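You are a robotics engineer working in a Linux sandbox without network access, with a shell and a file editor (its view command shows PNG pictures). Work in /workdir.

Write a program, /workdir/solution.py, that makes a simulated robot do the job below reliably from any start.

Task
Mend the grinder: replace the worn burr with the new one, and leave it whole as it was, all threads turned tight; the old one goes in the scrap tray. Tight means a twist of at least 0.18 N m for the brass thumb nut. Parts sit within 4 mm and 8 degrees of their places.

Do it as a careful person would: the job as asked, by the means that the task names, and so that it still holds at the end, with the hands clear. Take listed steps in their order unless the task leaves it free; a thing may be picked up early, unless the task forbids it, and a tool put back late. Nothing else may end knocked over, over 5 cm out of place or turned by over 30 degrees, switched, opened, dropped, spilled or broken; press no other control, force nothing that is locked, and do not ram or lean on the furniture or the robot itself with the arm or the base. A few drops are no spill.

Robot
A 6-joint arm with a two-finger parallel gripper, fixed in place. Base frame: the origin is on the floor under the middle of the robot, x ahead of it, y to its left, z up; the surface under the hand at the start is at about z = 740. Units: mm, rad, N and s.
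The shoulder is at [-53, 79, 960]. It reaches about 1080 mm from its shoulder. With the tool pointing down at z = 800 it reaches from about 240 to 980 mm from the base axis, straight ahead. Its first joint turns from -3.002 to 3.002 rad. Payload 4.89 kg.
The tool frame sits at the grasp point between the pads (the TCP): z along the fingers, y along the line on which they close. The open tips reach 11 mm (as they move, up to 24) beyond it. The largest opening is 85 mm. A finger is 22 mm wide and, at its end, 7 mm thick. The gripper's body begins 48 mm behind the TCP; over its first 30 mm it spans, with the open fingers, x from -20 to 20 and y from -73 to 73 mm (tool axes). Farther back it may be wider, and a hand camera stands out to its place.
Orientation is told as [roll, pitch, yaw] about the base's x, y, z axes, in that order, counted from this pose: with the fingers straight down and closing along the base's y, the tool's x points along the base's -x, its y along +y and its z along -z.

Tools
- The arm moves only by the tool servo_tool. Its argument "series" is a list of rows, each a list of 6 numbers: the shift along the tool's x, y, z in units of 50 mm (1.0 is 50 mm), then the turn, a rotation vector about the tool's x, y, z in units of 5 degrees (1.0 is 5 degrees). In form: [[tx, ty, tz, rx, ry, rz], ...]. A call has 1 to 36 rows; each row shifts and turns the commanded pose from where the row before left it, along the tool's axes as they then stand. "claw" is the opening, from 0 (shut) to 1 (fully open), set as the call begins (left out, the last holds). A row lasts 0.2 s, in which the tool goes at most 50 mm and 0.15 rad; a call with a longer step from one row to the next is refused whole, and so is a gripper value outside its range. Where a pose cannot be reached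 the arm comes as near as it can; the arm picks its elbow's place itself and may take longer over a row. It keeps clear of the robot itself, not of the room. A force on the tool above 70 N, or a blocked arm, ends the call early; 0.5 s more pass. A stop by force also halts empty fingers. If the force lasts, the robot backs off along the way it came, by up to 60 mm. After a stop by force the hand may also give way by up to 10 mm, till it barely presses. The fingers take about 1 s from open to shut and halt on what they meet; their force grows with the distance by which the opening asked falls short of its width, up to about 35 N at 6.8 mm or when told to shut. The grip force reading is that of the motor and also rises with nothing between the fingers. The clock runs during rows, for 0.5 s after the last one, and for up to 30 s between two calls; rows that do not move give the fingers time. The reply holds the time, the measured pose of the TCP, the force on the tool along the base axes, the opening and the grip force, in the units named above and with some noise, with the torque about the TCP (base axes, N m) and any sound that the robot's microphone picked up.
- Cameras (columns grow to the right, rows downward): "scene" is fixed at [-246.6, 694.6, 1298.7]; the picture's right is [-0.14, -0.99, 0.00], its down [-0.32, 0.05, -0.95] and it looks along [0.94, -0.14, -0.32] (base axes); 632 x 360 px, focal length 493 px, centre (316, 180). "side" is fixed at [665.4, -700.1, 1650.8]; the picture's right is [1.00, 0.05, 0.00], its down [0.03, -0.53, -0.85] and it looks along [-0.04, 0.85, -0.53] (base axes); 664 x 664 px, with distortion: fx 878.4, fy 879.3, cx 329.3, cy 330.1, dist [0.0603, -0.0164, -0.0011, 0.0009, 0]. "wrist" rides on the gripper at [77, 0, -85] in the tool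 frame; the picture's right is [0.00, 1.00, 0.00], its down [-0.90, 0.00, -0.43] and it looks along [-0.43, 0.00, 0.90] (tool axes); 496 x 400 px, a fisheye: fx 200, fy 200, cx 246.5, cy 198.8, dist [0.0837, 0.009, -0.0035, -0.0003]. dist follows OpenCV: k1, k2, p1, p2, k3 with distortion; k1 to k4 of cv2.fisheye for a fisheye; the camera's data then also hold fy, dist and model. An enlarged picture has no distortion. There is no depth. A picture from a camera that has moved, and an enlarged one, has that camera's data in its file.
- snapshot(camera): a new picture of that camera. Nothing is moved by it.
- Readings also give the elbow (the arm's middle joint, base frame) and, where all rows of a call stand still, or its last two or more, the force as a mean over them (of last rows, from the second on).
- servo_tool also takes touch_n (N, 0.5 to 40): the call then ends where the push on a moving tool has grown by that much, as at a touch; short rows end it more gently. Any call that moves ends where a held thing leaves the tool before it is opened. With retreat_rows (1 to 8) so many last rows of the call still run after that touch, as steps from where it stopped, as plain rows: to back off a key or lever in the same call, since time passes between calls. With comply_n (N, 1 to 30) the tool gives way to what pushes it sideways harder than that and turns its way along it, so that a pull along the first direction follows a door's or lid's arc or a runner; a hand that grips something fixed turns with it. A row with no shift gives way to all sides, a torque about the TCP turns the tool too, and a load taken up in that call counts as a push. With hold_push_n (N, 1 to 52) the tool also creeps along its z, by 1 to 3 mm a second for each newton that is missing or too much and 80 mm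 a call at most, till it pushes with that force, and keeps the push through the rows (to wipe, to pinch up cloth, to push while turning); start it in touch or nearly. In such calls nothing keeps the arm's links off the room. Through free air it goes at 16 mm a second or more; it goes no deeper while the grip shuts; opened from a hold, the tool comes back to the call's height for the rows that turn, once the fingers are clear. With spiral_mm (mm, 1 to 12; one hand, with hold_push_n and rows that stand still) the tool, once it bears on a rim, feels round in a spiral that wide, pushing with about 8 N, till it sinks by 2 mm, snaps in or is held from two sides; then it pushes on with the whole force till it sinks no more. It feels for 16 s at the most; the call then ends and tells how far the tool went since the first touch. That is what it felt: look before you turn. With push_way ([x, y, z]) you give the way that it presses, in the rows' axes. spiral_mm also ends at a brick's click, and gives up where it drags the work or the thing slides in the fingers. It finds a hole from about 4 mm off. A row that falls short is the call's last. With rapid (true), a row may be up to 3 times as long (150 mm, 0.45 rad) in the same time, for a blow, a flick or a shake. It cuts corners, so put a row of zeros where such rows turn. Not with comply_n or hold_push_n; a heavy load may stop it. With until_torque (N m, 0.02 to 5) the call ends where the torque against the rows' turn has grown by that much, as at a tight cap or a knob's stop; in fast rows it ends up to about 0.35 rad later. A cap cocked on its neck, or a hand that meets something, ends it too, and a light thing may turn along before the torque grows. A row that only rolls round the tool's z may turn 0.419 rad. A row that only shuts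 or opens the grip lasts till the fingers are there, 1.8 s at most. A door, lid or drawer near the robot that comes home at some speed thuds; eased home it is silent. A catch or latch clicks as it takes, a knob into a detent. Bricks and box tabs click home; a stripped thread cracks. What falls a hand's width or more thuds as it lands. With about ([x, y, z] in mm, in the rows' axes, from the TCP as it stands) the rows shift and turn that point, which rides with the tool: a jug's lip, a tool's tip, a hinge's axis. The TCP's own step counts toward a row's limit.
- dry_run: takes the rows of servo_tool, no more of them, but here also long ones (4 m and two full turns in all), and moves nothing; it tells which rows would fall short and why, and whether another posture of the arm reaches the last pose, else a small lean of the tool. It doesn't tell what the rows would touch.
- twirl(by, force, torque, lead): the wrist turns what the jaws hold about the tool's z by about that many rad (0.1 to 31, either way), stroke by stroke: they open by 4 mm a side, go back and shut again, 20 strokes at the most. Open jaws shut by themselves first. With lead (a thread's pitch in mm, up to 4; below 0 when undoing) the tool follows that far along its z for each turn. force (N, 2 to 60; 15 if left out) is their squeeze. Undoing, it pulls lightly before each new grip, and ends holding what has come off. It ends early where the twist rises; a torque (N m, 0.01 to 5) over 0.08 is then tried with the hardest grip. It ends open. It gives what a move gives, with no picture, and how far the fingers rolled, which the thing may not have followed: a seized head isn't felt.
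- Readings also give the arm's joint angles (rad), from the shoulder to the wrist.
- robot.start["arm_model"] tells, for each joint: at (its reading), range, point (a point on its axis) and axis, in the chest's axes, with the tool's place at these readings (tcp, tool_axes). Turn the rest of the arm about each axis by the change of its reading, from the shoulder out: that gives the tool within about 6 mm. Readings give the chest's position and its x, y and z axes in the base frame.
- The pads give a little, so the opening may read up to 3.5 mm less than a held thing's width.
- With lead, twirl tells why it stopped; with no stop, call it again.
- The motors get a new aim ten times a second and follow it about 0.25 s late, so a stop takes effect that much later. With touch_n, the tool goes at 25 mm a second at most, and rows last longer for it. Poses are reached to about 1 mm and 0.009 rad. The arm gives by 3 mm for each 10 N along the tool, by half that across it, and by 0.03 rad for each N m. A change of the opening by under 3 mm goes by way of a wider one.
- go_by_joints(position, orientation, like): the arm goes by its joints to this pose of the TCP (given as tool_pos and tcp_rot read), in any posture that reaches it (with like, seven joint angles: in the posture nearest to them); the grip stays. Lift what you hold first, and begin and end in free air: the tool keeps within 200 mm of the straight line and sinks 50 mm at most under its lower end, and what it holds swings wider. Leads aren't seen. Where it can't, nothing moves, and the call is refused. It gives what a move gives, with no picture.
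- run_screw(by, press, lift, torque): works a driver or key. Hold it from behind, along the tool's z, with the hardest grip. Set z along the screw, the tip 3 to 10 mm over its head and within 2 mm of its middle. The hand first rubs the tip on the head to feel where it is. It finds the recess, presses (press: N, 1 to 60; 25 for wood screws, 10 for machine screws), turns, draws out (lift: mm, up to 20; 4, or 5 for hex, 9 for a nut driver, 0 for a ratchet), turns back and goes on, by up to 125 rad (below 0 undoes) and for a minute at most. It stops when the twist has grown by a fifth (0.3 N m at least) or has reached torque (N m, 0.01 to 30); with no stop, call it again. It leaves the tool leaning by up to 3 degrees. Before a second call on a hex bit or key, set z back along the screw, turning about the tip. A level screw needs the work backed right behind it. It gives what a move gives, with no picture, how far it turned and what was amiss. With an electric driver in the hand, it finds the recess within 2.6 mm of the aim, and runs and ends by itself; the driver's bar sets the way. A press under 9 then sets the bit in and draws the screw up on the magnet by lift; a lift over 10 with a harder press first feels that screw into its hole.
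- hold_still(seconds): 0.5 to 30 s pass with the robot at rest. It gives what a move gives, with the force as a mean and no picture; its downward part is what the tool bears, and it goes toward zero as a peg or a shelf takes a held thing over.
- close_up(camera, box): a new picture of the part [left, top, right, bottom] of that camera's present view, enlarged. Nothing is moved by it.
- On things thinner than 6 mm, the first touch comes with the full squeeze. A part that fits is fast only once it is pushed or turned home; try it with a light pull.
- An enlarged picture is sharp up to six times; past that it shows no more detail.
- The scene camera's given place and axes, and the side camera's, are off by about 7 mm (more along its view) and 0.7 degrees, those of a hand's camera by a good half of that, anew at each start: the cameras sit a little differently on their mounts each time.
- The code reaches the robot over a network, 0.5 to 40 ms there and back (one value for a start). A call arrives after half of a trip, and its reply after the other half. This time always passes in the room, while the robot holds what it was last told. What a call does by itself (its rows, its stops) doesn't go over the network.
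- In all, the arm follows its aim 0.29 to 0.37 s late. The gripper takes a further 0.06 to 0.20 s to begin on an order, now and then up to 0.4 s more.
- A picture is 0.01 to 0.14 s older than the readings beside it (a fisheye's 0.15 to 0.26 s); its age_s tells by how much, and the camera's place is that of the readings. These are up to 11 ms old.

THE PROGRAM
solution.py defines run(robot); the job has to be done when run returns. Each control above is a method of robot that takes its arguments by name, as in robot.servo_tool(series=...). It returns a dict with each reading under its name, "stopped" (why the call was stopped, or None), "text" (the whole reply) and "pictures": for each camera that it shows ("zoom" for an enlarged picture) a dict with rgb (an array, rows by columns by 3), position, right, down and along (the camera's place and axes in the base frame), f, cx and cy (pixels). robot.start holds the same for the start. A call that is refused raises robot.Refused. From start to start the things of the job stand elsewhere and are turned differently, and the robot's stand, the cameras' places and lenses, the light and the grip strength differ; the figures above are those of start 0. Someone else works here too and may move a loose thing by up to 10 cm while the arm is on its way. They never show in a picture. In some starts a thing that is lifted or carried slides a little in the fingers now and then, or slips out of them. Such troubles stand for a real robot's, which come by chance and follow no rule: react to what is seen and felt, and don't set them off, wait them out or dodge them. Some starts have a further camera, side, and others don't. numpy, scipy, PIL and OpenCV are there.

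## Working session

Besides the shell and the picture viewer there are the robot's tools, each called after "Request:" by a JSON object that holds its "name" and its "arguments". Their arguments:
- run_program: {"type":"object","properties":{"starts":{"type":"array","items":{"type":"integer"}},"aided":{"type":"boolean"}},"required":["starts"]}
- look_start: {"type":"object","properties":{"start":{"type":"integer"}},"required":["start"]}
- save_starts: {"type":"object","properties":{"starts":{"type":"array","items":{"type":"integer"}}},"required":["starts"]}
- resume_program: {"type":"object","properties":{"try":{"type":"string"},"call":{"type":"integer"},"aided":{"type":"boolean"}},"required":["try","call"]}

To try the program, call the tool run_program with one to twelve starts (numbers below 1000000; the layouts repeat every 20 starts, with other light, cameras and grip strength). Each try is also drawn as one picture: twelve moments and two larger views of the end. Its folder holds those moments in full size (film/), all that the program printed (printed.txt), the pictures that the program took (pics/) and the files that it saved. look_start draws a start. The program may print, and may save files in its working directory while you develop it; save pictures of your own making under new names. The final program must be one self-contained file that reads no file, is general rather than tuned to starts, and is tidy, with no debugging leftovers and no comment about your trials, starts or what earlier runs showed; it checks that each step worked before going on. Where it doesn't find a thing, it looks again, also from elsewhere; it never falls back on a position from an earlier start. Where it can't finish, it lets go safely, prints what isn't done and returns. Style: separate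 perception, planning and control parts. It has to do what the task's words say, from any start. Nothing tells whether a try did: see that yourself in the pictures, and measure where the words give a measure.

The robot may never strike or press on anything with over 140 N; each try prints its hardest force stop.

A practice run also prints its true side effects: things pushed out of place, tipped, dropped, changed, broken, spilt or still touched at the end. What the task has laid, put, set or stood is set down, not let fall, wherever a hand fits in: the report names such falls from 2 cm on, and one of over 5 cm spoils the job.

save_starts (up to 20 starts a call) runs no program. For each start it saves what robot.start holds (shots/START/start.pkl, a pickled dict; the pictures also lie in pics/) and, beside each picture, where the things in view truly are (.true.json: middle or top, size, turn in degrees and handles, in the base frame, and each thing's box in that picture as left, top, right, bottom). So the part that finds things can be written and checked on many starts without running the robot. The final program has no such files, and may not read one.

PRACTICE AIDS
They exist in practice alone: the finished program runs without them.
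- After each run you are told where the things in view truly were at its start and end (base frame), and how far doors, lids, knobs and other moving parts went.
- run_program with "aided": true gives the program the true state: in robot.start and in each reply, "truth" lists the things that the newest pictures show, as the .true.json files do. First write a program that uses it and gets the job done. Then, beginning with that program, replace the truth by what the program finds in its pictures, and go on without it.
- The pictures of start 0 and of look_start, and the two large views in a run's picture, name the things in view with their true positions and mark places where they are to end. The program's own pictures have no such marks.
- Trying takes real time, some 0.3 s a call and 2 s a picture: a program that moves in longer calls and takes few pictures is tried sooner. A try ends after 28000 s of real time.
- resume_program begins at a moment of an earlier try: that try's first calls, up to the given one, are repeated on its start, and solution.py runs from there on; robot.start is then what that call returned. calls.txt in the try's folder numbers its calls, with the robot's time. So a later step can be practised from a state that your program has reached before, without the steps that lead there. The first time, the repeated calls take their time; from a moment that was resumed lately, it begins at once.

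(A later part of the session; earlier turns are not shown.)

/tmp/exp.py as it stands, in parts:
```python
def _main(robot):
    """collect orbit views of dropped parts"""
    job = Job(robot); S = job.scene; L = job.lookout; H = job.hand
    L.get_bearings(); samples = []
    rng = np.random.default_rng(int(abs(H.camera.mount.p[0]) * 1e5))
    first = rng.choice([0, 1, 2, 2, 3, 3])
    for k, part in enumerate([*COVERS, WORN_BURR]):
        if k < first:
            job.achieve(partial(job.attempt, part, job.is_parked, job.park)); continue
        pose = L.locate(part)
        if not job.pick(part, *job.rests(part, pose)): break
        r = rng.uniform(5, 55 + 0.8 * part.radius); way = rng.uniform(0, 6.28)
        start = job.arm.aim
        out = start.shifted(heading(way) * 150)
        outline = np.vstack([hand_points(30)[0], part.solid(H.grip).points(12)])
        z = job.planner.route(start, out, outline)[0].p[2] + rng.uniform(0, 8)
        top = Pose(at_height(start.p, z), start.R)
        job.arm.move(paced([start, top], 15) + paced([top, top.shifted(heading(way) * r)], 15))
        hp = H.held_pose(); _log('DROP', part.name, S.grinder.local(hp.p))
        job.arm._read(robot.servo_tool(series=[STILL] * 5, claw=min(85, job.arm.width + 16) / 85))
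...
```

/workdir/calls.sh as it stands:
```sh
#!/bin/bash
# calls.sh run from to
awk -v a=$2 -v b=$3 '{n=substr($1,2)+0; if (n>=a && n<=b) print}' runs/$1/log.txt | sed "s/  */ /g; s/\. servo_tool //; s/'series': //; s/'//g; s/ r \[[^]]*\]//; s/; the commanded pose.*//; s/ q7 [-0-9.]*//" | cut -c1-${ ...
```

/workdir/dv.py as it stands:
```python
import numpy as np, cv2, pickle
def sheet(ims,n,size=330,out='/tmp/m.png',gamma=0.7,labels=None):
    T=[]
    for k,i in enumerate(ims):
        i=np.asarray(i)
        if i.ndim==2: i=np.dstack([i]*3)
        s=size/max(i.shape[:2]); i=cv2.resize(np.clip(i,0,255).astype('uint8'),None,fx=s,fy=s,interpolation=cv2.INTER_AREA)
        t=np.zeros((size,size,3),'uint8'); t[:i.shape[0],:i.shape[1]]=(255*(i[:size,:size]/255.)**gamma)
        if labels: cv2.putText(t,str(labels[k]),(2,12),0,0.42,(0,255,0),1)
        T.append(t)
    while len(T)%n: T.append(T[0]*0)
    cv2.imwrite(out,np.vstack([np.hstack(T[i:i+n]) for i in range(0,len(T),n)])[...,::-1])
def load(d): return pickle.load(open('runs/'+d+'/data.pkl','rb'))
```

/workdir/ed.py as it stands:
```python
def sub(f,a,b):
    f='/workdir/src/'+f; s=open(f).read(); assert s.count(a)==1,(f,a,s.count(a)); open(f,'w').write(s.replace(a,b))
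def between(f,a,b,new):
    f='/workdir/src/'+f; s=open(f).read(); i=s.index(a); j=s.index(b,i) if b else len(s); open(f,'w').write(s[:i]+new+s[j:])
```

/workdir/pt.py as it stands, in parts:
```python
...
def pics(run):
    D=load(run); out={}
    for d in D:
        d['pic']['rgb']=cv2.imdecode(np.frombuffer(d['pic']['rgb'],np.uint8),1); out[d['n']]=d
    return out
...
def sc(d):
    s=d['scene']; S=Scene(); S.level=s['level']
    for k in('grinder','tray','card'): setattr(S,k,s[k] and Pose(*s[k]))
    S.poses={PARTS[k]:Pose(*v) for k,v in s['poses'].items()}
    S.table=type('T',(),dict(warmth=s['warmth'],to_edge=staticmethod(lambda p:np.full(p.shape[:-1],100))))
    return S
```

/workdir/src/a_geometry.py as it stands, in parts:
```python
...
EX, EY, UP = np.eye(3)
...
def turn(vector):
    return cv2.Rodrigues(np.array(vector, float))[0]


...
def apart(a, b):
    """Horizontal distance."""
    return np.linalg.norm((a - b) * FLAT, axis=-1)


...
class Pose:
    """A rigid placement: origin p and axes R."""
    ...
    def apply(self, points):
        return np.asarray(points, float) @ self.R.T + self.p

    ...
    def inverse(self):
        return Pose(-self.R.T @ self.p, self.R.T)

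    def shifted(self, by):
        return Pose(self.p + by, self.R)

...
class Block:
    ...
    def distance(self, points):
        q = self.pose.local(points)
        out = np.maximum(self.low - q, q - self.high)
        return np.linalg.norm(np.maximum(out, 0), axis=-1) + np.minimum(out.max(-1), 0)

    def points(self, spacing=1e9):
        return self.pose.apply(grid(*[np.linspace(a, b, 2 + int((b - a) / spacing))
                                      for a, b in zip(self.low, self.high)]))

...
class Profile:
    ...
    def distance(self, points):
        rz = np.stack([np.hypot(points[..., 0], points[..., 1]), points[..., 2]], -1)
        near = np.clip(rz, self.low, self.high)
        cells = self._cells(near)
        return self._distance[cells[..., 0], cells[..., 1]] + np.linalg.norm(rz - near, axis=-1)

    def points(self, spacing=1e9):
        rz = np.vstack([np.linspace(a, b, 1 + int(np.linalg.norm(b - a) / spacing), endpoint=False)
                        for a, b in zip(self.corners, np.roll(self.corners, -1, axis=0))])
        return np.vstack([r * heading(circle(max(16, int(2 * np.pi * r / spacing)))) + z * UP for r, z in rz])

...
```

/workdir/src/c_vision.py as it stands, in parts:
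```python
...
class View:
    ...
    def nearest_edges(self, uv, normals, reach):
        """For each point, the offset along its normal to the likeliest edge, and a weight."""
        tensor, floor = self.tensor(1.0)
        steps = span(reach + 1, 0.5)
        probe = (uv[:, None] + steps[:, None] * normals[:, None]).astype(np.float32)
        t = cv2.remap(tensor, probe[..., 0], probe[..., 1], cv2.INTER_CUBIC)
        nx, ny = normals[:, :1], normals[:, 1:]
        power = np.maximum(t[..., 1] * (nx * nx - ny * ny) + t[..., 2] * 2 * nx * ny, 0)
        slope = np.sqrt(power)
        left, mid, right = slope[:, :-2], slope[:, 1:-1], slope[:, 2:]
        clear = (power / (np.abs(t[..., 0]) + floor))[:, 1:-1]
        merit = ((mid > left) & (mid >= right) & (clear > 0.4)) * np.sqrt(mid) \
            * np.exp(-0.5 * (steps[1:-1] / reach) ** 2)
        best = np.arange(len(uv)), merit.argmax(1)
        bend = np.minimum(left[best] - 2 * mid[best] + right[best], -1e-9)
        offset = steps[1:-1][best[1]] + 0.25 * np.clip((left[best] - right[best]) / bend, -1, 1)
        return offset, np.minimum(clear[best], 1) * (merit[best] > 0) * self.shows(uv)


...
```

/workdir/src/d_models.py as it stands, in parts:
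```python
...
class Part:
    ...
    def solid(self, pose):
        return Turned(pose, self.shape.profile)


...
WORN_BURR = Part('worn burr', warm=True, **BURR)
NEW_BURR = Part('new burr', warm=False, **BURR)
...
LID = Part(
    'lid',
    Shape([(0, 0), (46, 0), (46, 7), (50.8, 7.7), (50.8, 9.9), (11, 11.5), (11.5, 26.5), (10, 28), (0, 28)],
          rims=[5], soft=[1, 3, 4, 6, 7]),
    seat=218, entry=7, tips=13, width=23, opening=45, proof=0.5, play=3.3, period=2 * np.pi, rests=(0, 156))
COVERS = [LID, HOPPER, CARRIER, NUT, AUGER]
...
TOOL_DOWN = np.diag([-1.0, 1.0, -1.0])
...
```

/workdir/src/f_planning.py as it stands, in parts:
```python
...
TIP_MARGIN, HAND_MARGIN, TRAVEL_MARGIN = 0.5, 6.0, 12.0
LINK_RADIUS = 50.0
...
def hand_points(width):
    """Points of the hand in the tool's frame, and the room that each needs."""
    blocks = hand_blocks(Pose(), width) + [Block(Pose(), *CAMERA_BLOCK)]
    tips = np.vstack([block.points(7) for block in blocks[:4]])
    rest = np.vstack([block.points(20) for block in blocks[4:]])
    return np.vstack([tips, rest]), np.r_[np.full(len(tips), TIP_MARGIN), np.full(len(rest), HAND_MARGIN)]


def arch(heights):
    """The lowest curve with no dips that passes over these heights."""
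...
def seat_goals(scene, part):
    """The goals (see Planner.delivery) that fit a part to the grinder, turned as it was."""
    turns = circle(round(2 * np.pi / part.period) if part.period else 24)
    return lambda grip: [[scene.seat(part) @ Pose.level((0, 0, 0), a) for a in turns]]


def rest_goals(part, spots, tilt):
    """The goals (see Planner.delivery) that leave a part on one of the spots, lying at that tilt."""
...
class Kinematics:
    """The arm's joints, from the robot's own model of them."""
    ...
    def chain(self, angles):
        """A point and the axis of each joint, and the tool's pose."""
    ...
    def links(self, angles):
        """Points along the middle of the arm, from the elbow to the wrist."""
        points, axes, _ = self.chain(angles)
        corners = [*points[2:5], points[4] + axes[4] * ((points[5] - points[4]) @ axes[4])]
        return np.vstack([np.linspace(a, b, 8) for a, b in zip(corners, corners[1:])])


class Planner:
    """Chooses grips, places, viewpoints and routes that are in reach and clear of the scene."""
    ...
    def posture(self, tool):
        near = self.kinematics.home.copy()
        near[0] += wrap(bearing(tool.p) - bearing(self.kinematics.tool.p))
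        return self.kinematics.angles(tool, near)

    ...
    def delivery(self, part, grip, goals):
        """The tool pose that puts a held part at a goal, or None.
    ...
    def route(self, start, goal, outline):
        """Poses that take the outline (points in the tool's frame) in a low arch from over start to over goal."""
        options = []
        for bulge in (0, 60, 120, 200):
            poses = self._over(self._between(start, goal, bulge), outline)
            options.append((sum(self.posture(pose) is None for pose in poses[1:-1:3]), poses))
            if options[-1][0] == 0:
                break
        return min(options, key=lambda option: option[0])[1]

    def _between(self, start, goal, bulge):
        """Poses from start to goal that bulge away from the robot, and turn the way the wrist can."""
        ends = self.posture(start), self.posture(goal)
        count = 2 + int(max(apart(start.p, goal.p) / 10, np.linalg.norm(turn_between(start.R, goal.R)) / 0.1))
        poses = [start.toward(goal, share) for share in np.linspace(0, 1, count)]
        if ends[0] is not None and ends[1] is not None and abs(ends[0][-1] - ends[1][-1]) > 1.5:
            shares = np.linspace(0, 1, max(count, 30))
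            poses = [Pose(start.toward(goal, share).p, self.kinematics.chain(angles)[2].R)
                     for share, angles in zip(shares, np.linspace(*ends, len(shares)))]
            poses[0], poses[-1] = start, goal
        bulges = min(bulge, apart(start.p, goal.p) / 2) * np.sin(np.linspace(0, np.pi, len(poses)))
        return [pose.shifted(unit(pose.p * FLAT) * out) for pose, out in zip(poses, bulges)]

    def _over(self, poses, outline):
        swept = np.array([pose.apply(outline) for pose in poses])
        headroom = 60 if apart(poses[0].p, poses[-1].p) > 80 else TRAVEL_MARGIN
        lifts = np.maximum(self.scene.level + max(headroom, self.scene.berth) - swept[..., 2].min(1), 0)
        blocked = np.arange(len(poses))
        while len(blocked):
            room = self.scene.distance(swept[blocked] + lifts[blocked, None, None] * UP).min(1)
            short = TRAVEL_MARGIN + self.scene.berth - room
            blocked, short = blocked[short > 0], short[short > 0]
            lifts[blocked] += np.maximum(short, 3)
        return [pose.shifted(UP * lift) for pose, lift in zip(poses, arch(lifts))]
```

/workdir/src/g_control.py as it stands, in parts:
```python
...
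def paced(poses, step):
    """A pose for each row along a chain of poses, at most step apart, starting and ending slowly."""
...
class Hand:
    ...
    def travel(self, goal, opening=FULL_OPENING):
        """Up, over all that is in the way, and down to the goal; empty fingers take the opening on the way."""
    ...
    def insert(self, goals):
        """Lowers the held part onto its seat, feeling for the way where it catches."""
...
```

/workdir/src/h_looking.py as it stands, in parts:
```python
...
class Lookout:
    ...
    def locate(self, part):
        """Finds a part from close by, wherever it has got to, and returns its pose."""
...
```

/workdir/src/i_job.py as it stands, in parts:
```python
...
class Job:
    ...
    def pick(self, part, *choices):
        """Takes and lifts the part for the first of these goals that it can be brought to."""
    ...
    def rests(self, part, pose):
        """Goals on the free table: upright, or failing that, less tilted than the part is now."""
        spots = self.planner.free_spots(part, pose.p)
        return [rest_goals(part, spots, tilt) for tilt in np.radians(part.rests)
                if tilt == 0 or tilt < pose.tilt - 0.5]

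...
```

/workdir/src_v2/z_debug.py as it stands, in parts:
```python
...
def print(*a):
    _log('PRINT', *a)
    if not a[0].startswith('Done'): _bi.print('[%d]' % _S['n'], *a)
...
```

```bash
cd /workdir; ./calls.sh 022_start18 30 46 260; tail -30 runs/022_start15/log.txt | cut -c1-200
```

```text
[30 94] {14} p [676.1, 16.1, 1044.9] e [-0.47 1.36 -0.46] F [-0.08, -0.15, 0.16] T [0.0, 0.0, 0.02] w 85.2 0.0 cpu 3.9
[31 94] . close_up {camera: wrist, box: [122, 94, 301, 274]} 
[32 96] {7} p [676.0, -44.8, 1045.2] e [ 0.78 0.45 -0.16] F [-0.13, 0.16, -0.02] T [0.01, 0.0, 0.01] w 85.2 0.1 
[33 96] . close_up {camera: wrist, box: [195, 94, 374, 272]} 
[33 96] FIND_PART lid n1 v2 reach 12 q 0.95 [660.07 -14.96 958.57] yaw -90.3 tilt 0.0 ERR [0.07 0.04 0.57] true yaw -90.0 tilt 0 (@33)
[33 96] PICKUP lid [660.07 -14.96 995.53] yaw 164.7 tilt 180.0
[34 99] {7, claw: 0.53} p [659.7, -14.7, 1023.9] e [-0.37 0.26 -0.32] F [0.44, 0.11, -0.02] T [-0.02, 0.0, 0.0] w 45.0 0.1 
[35 101] {7} p [660.3, -15.1, 1015.5] e [ 0.23 -0.14 -0.72] F [0.12, 0.31, -0.14] T [-0.02, 0.04, 0.03] w 45.0 0.1 
[36 104] {11, touch_n: 6} p [660.2, -16.2, 995.5] e [ 0.09 -1.22 -0.03] F [0.36, -0.33, -0.04] T [-0.01, -0.03, -0.02] w 45.0 0.0 
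[37 106] {1, claw: 0.0} p [660.2, -16.1, 995.6] e [ 0.09 -1.12 0.07] F [-0.26, 0.03, 0.12] T [0.01, -0.04, -0.01] w 23.2 44.0 
[38 108] {9, touch_n: 8} p [659.5, -15.1, 1010.3] e [-0.61 -0.12 -0.17] F [0.3, -0.06, -0.46] T [0.0, -0.02, -0.03] w 23.2 43.8 
[39 115] {27} p [840.6, -94.6, 805.2] e [ 0.5 0.3 11.67] F [-5.67, 2.01, 23.06] T [-0.11, -0.01, -0.05] w 23.2 43.9 [heard: thud] 
[39 115] PRINT Trying again: the arm fell short of its pose.
[40 117] {7, touch_n: 8} p [839.9, -94.5, 804.7] e [-0.7 0.1 -8.5] F [0.45, -0.04, 8.07] T [-0.1, -0.18, 0.0] w 23.2 43.8 
[41 119] {6} p [839.1, -94.8, 784.4] e [-1. 0.1 -9.13] F [-0.79, 1.29, 6.83] T [-0.07, -0.22, 0.04] w 23.2 43.8 
[42 121] {25, touch_n: 4} p [838.9, -94.4, 782.3] e [-0.2 0.4 41.73] F [-0.2, -0.1, 0.0] T [0.03, -0.02, -0.05] w 23.2 43.9 ["stopped in row 4: the force on the tool changed by as much as was asked
[43 122] {1, claw: 0.53} p [839.0, -94.3, 782.3] e [-0.1 0.5 0. ] F [0.19, -0.15, -0.06] T [0.02, -0.01, 0.02] w 45.0 0.1 
[44 124] {4} p [838.9, -94.4, 795.7] e [-0.2 0.4 1.15] F [0.2, -0.9, 0.3] T [0.0, 0.06, 0.0] w 45.0 0.0 
[45 126] {9, claw: 1.0} p [858.3, -65.8, 828.7] e [0.23 0.33 1.34] F [0.06, 0.24, 0.19] T [0.0, 0.02, -0.02] w 84.7 0.0 
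[46 126] . close_up {camera: wrist, box: [125, 95, 302, 272]} 
    try: _main(_Proxy(robot))
         ~~~~~^^^^^^^^^^^^^^^
  File "solution.py", line 1810, in _main
    L.get_bearings(); samples = []
    ~~~~~~~~~~~~~~^^
  File "solution.py", line 1396, in get_bearings
    self.map_table()
    ~~~~~~~~~~~~~~^^
  File "solution.py", line 1459, in map_table
    scene.tray = find_on_table(TRAY, views, scene, 1, np.arange(0, 180, 10), 0.5) or scene.tray
                 ~~~~~~~~~~~~~^^^^^^^^^^^^^^^^^^^^^^^^^^^^^^^^^^^^^^^^^^^^^^^^^^^
  File "solution.py", line 779, in find_on_table
    quality, pose = find_fixture(shape, views, scene.grinder.p, (cells - scene.grinder.p) * FLAT,
                    ~~~~~~~~~~~~^^^^^^^^^^^^^^^^^^^^^^^^^^^^^^^^^^^^^^^^^^^^^^^^^^^^^^^^^^^^^^^^^
                                 every * TableMap.STEP, scene.grinder.yaw + np.radians(yaws))
                                 ^^^^^^^^^^^^^^^^^^^^^^^^^^^^^^^^^^^^^^^^^^^^^^^^^^^^^^^^^^^^
  File "solution.py", line 1786, in g
    r = f(*a, **k); _log(name.upper(), show(r, *a, **k)); return r
  File "solution.py", line 696, in find_fixture
    pose = refine(shape, pose, views, SLIDING * 3, 1.5 * step)
  File "solution.py", line 412, in refine
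    misfit = match_edges(shape, pose, views, reach * share)
  File "solution.py", line 389, in match_edges
    offset, weight = view.nearest_edges(uv, normals, max(1.5, reach * scale))
                     ~~~~~~~~~~~~~~~~~~^^^^^^^^^^^^^^^^^^^^^^^^^^^^^^^^^^^^^^
  File "solution.py", line 288, in nearest_edges
    t = cv2.remap(tensor, probe[..., 0], probe[..., 1], cv2.INTER_CUBIC)
cv2.error: OpenCV(4.12.0) /io/opencv/modules/imgproc/src/imgwarp.cpp:1703: error: (-215:Assertion failed) !_map1.empty() in function 'remap'
```

View /workdir/runs/022_start18/film.png

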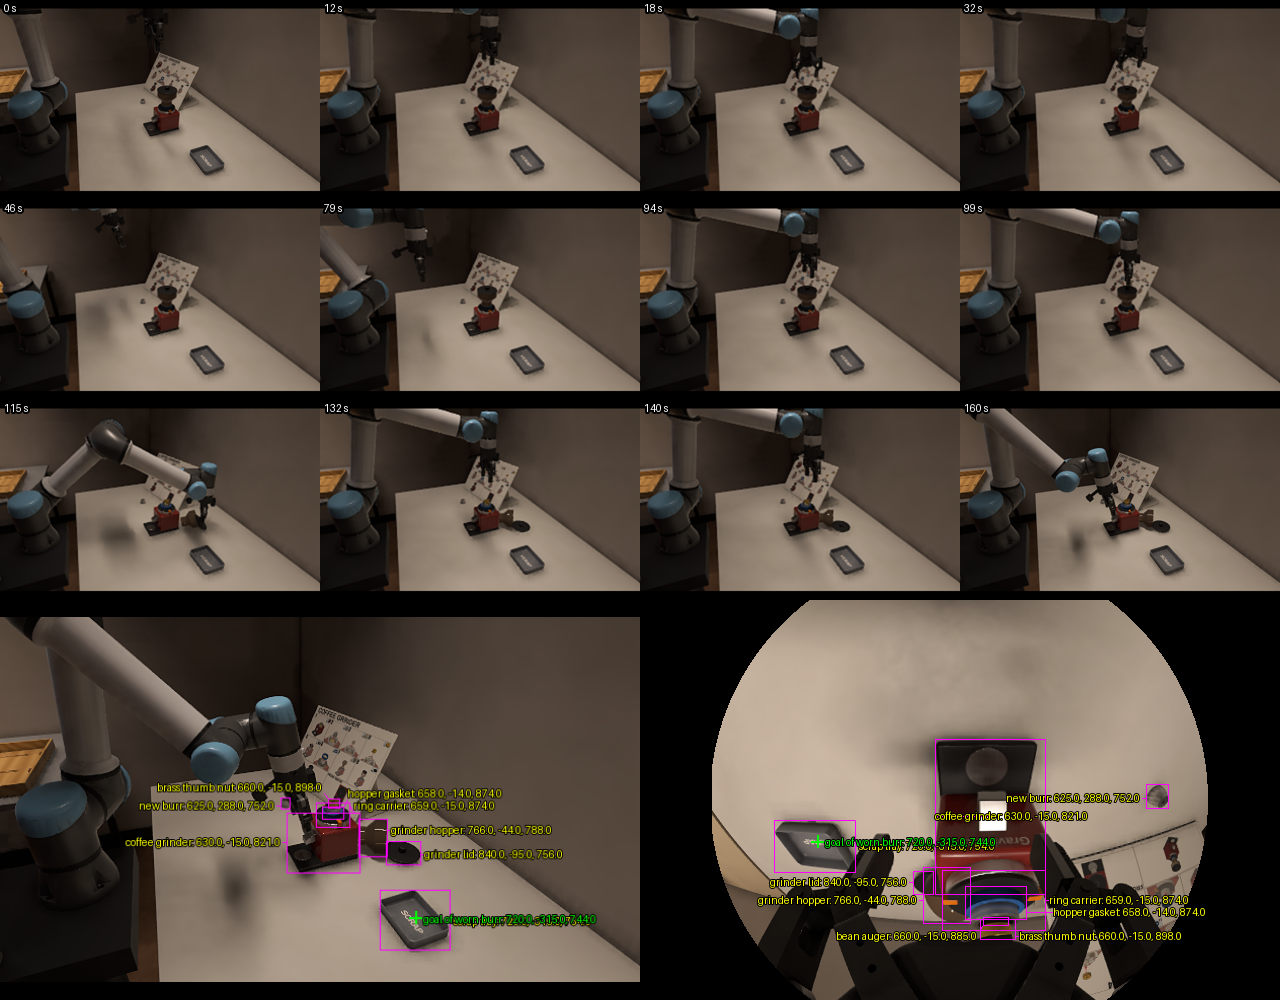

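```bash
cd /workdir && cat > t14.py <<'EOF'
from pt import *
D=pics('022_start18'); d=D[33]; S=sc(d)
st=pickle.load(open('shots/18/start.pkl','rb')); K=Kinematics(st); P=Planner(S,K)
pose=S.poses.pop(LID); R=turn(UP*np.radians(164.7-180))@TOOL_DOWN
tool=Pose((660,-15,995.5),R); grip=tool.inverse()@pose
print([l[:200] for l in open('runs/022_start18/log.txt') if l.startswith('[39 ') or l.startswith('[38 ')])
goal=P.delivery(LID,grip,rest_goals(LID,[np.array([840,-95,S.level])],0)); print(goal.p,np.degrees(goal.yaw))
goal=goal.shifted(UP*16)
way=P.route(tool.shifted(UP*15),goal,np.vstack([hand_points(23)[0],LID.solid(grip).points(12)]))
for w in way+paced([way[-1],goal],15):
    a=P.posture(w); L=K.links(a); dl=S.distance(L)
    print(w.p.round(),'lid %.0f hand %.0f links %.0f (%d)'%(S.distance(LID.solid(w@grip).points(12)).min(),S.distance(w.apply(hand_points(23)[0])).min(),dl.min(),dl.argmin()),L[dl.argmin()].round())
print(K.chain(a)[0])
EOF
python3 t14.py
```

```text
["[38 108]   . servo_tool {'series': 9, 'touch_n': 8} p [659.5, -15.1, 1010.3] e [-0.61 -0.12 -0.17] r [0.0, 0.0, -0.271] F [0.3, -0.06, -0.46] T [0.0, -0.02, -0.03] w 23.2 43.8 q7 0.019  \n", "[39 115]   . servo_tool {'series': 27} p [840.6, -94.6, 805.2] e [ 0.5   0.3  11.67] r [-0.003, -0.01, -0.524] F [-5.67, 2.01, 23.06] T [-0.11, -0.01, -0.05] w 23.2 43.9 q7 0.234 ['heard: thud'] \n", '[39 115] PRINT Trying again: the arm fell short of its pose.\n']
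[839.88 -95.07 777.5 ] 149.99999999999997
[ 660.  -15. 1014.] lid 12 hand 36 links 291 (20) [ 618.   -4. 1256.]
[ 669.  -19. 1016.] lid 14 hand 32 links 292 (19) [ 614.   -5. 1258.]
[ 678.  -23. 1016.] lid 14 hand 28 links 292 (18) [ 609.   -5. 1258.]
[ 687.  -27. 1016.] lid 14 hand 27 links 293 (18) [ 618.   -9. 1258.]
[ 696.  -31. 1016.] lid 14 hand 26 links 293 (17) [ 613.   -9. 1258.]
[ 705.  -35. 1016.] lid 14 hand 27 links 293 (23) [ 705.  -35. 1258.]
[ 714.  -39. 1016.] lid 14 hand 27 links 293 (14) [ 613.  -30. 1258.]
[ 723.  -43. 1016.] lid 14 hand 28 links 293 (14) [ 622.  -34. 1258.]
[ 732.  -47. 1015.] lid 13 hand 32 links 292 (21) [ 704.  -39. 1257.]
[ 741.  -51. 1001.] lid 0 hand 30 links 277 (20) [ 700.  -39. 1243.]
[750. -55. 986.] lid -1 hand 38 links 262 (13) [ 644.  -63. 1228.]
[759. -59. 971.] lid 8 hand 48 links 248 (13) [ 653.  -67. 1213.]
[768. -63. 956.] lid 21 hand 56 links 233 (18) [ 699.  -43. 1198.]
[777. -67. 941.] lid 37 hand 58 links 218 (14) [ 675.  -57. 1183.]
[786. -71. 926.] lid 48 hand 43 links 203 (14) [ 685.  -61. 1168.]
[795. -75. 912.] lid 44 hand 28 links 188 (15) [ 699.  -47. 1154.]
[804. -79. 897.] lid 43 hand 15 links 175 (15) [ 708.  -51. 1139.]
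[813. -83. 882.] lid 48 hand 17 links 164 (15) [ 717.  -55. 1124.]
[822. -87. 867.] lid 58 hand 27 links 155 (15) [ 726.  -58. 1109.]
[831. -91. 852.] lid 67 hand 36 links 142 (15) [ 735.  -62. 1094.]
[840. -95. 838.] lid 77 hand 46 links 128 (15) [ 744.  -66. 1079.]
[840. -95. 833.] lid 77 hand 46 links 124 (15) [ 744.  -66. 1075.]
[840. -95. 823.] lid 77 hand 46 links 114 (15) [ 744.  -66. 1065.]
[840. -95. 811.] lid 77 hand 46 links 103 (15) [ 744.  -66. 1053.]
[840. -95. 802.] lid 77 hand 46 links 95 (15) [ 744.  -66. 1044.]
[840. -95. 796.] lid 76 hand 41 links 89 (15) [ 744.  -66. 1038.]
[840. -95. 794.] lid 76 hand 39 links 86 (15) [ 744.  -66. 1036.]
[[  59.9     0.    960.1 ]
 [  99.75  132.18  960.1 ]
 [ 379.39  -88.94 1226.03]
 [ 707.35 -187.75 1035.5 ]
 [ 744.08  -66.17 1035.5 ]
 [ 839.82  -95.05  935.5 ]]
```

```bash
cd /workdir && python3 -c "
import cv2,glob
f=sorted(glob.glob('runs/022_start18/film/*'))[8]; print(f)
im=cv2.imread(f); im=cv2.resize(im[20:330,150:520],None,fx=3,fy=3,interpolation=cv2.INTER_CUBIC); cv2.imwrite('/tmp/m.png',(255*(im/255.)**0.6).astype('uint8'))"
```

```text
runs/022_start18/film/08_115s.png
```

View /tmp/m.png

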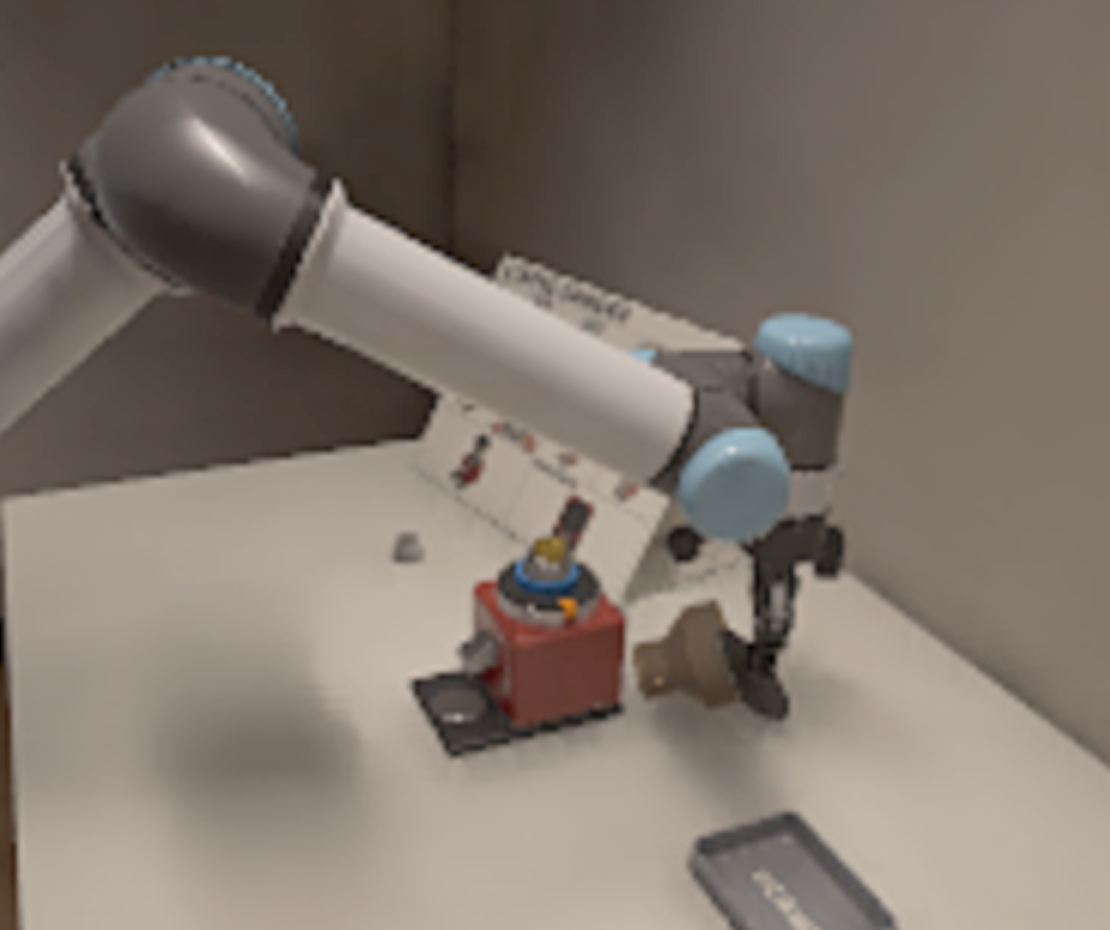

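```bash
cd /workdir && cat > /tmp/e3.py <<'EOF'
import sys; sys.path.insert(0,'/workdir')
from ed import *
sub('c_vision.py','''        tensor, floor = self.tensor(1.0)
        steps =''','''        if not len(uv):
            return np.zeros((2, 0))
        tensor, floor = self.tensor(1.0)
        steps =''')
between('f_planning.py','        options = []\n        for bulge','    def _between','''        options = []
        for bulge in (0, 60, 120, 200):
            poses = self._over(self._between(start, goal, bulge), outline)
            options.append((sum(self.posture(pose) is None for pose in poses[1:-1:2]), poses))
            if options[-1][0] == 0:
                break
        return min(options, key=lambda option: option[0])[1]

''')
between('f_planning.py','    def _over(',None,'''    def _over(self, poses, outline):
        """The poses, raised until the outline and the wrist are clear of everything."""
        scene = self.scene
        swept = np.array([pose.apply(outline) for pose in poses])
        wrists = np.array([self._wrist(pose) for pose in poses])
        headroom = 60 if apart(poses[0].p, poses[-1].p) > 80 else TRAVEL_MARGIN
        lifts = np.maximum(scene.level + max(headroom, scene.berth) - swept[..., 2].min(1), 0)
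        while True:
            lifts = arch(lifts)
            rise = lifts[:, None, None] * UP
            room = np.minimum(scene.distance(swept + rise).min(1), scene.distance(wrists + rise).min(1) - LINK_RADIUS)
            short = TRAVEL_MARGIN + scene.berth - room
            if short.max() <= 0:
                return [pose.shifted(UP * lift) for pose, lift in zip(poses, lifts)]
            lifts += np.maximum(short, 3) * (short > 0)

    def _wrist(self, tool):
        angles = self.posture(tool)
        return np.tile(tool.apply(UP * -250), (16, 1)) if angles is None else self.kinematics.links(angles)[8:]


''')
EOF
python3 /tmp/e3.py && python3 t14.py | sed -n 3,30p | cut -c1-70 && python3 - <<'EOF'
s=open('/tmp/exp.py').read()
s=s.replace("first = rng.choice([0, 1, 2, 2, 3, 3])","first = rng.choice([3, 4, 5])").replace("[*COVERS, WORN_BURR]","[*COVERS, WORN_BURR, NEW_BURR]")
s=s.replace("""        pose = L.locate(part)
        if not job.pick(part, *job.rests(part, pose)): break
""","""        for _ in range(5):
            pose = L.locate(part)
            if job.pick(part, *job.rests(part, pose)): break
        if part is NEW_BURR: H.travel(job.planner.delivery(part, H.grip, seat_goals(S, part)).shifted(UP * 58))
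""").replace("rng.uniform(5, 55 + 0.8 * part.radius)","rng.uniform(4, 85)")
open('/tmp/exp.py','w').write(s)
EOF
./build.sh src/z_debug.py /tmp/exp.py
```

```text
[ 660.  -15. 1014.] lid 12 hand 36 links 291 (20) [ 618.   -4. 1256.]
[ 669.  -19. 1015.] lid 12 hand 31 links 291 (19) [ 614.   -5. 1257.]
[ 678.  -23. 1015.] lid 12 hand 27 links 291 (18) [ 609.   -5. 1257.]
[ 687.  -27. 1015.] lid 13 hand 26 links 292 (18) [ 618.   -9. 1257.]
[ 696.  -31. 1015.] lid 13 hand 26 links 292 (17) [ 613.   -9. 1257.]
[ 705.  -35. 1016.] lid 13 hand 26 links 292 (23) [ 705.  -35. 1258.]
[ 714.  -39. 1016.] lid 14 hand 26 links 292 (14) [ 613.  -30. 1258.]
[ 723.  -43. 1016.] lid 14 hand 28 links 293 (14) [ 622.  -34. 1258.]
[ 732.  -47. 1016.] lid 14 hand 32 links 293 (21) [ 704.  -39. 1258.]
[ 741.  -51. 1017.] lid 14 hand 39 links 293 (20) [ 700.  -39. 1259.]
[ 750.  -55. 1017.] lid 15 hand 49 links 293 (13) [ 644.  -63. 1259.]
[ 759.  -59. 1006.] lid 13 hand 52 links 283 (13) [ 653.  -67. 1248.]
[768. -63. 987.] lid 18 hand 58 links 264 (18) [ 699.  -43. 1229.]
[777. -67. 969.] lid 28 hand 67 links 245 (14) [ 676.  -57. 1211.]
[786. -71. 950.] lid 42 hand 66 links 227 (14) [ 684.  -60. 1192.]
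[795. -75. 931.] lid 58 hand 48 links 208 (15) [ 699.  -47. 1173.]
[804. -79. 912.] lid 52 hand 30 links 190 (15) [ 708.  -51. 1154.]
[813. -83. 894.] lid 51 hand 20 links 176 (15) [ 717.  -55. 1136.]
[822. -87. 875.] lid 58 hand 27 links 163 (15) [ 726.  -58. 1117.]
[831. -91. 856.] lid 67 hand 36 links 145 (15) [ 735.  -62. 1098.]
[840. -95. 838.] lid 77 hand 46 links 128 (15) [ 744.  -66. 1079.]
[840. -95. 833.] lid 77 hand 46 links 124 (15) [ 744.  -66. 1075.]
[840. -95. 823.] lid 77 hand 46 links 114 (15) [ 744.  -66. 1065.]
[840. -95. 811.] lid 77 hand 46 links 103 (15) [ 744.  -66. 1053.]
[840. -95. 802.] lid 77 hand 46 links 95 (15) [ 744.  -66. 1044.]
[840. -95. 796.] lid 76 hand 41 links 89 (15) [ 744.  -66. 1038.]
[840. -95. 794.] lid 76 hand 39 links 86 (15) [ 744.  -66. 1036.]
[[  59.9     0.    960.1 ]
1853 solution.py
```

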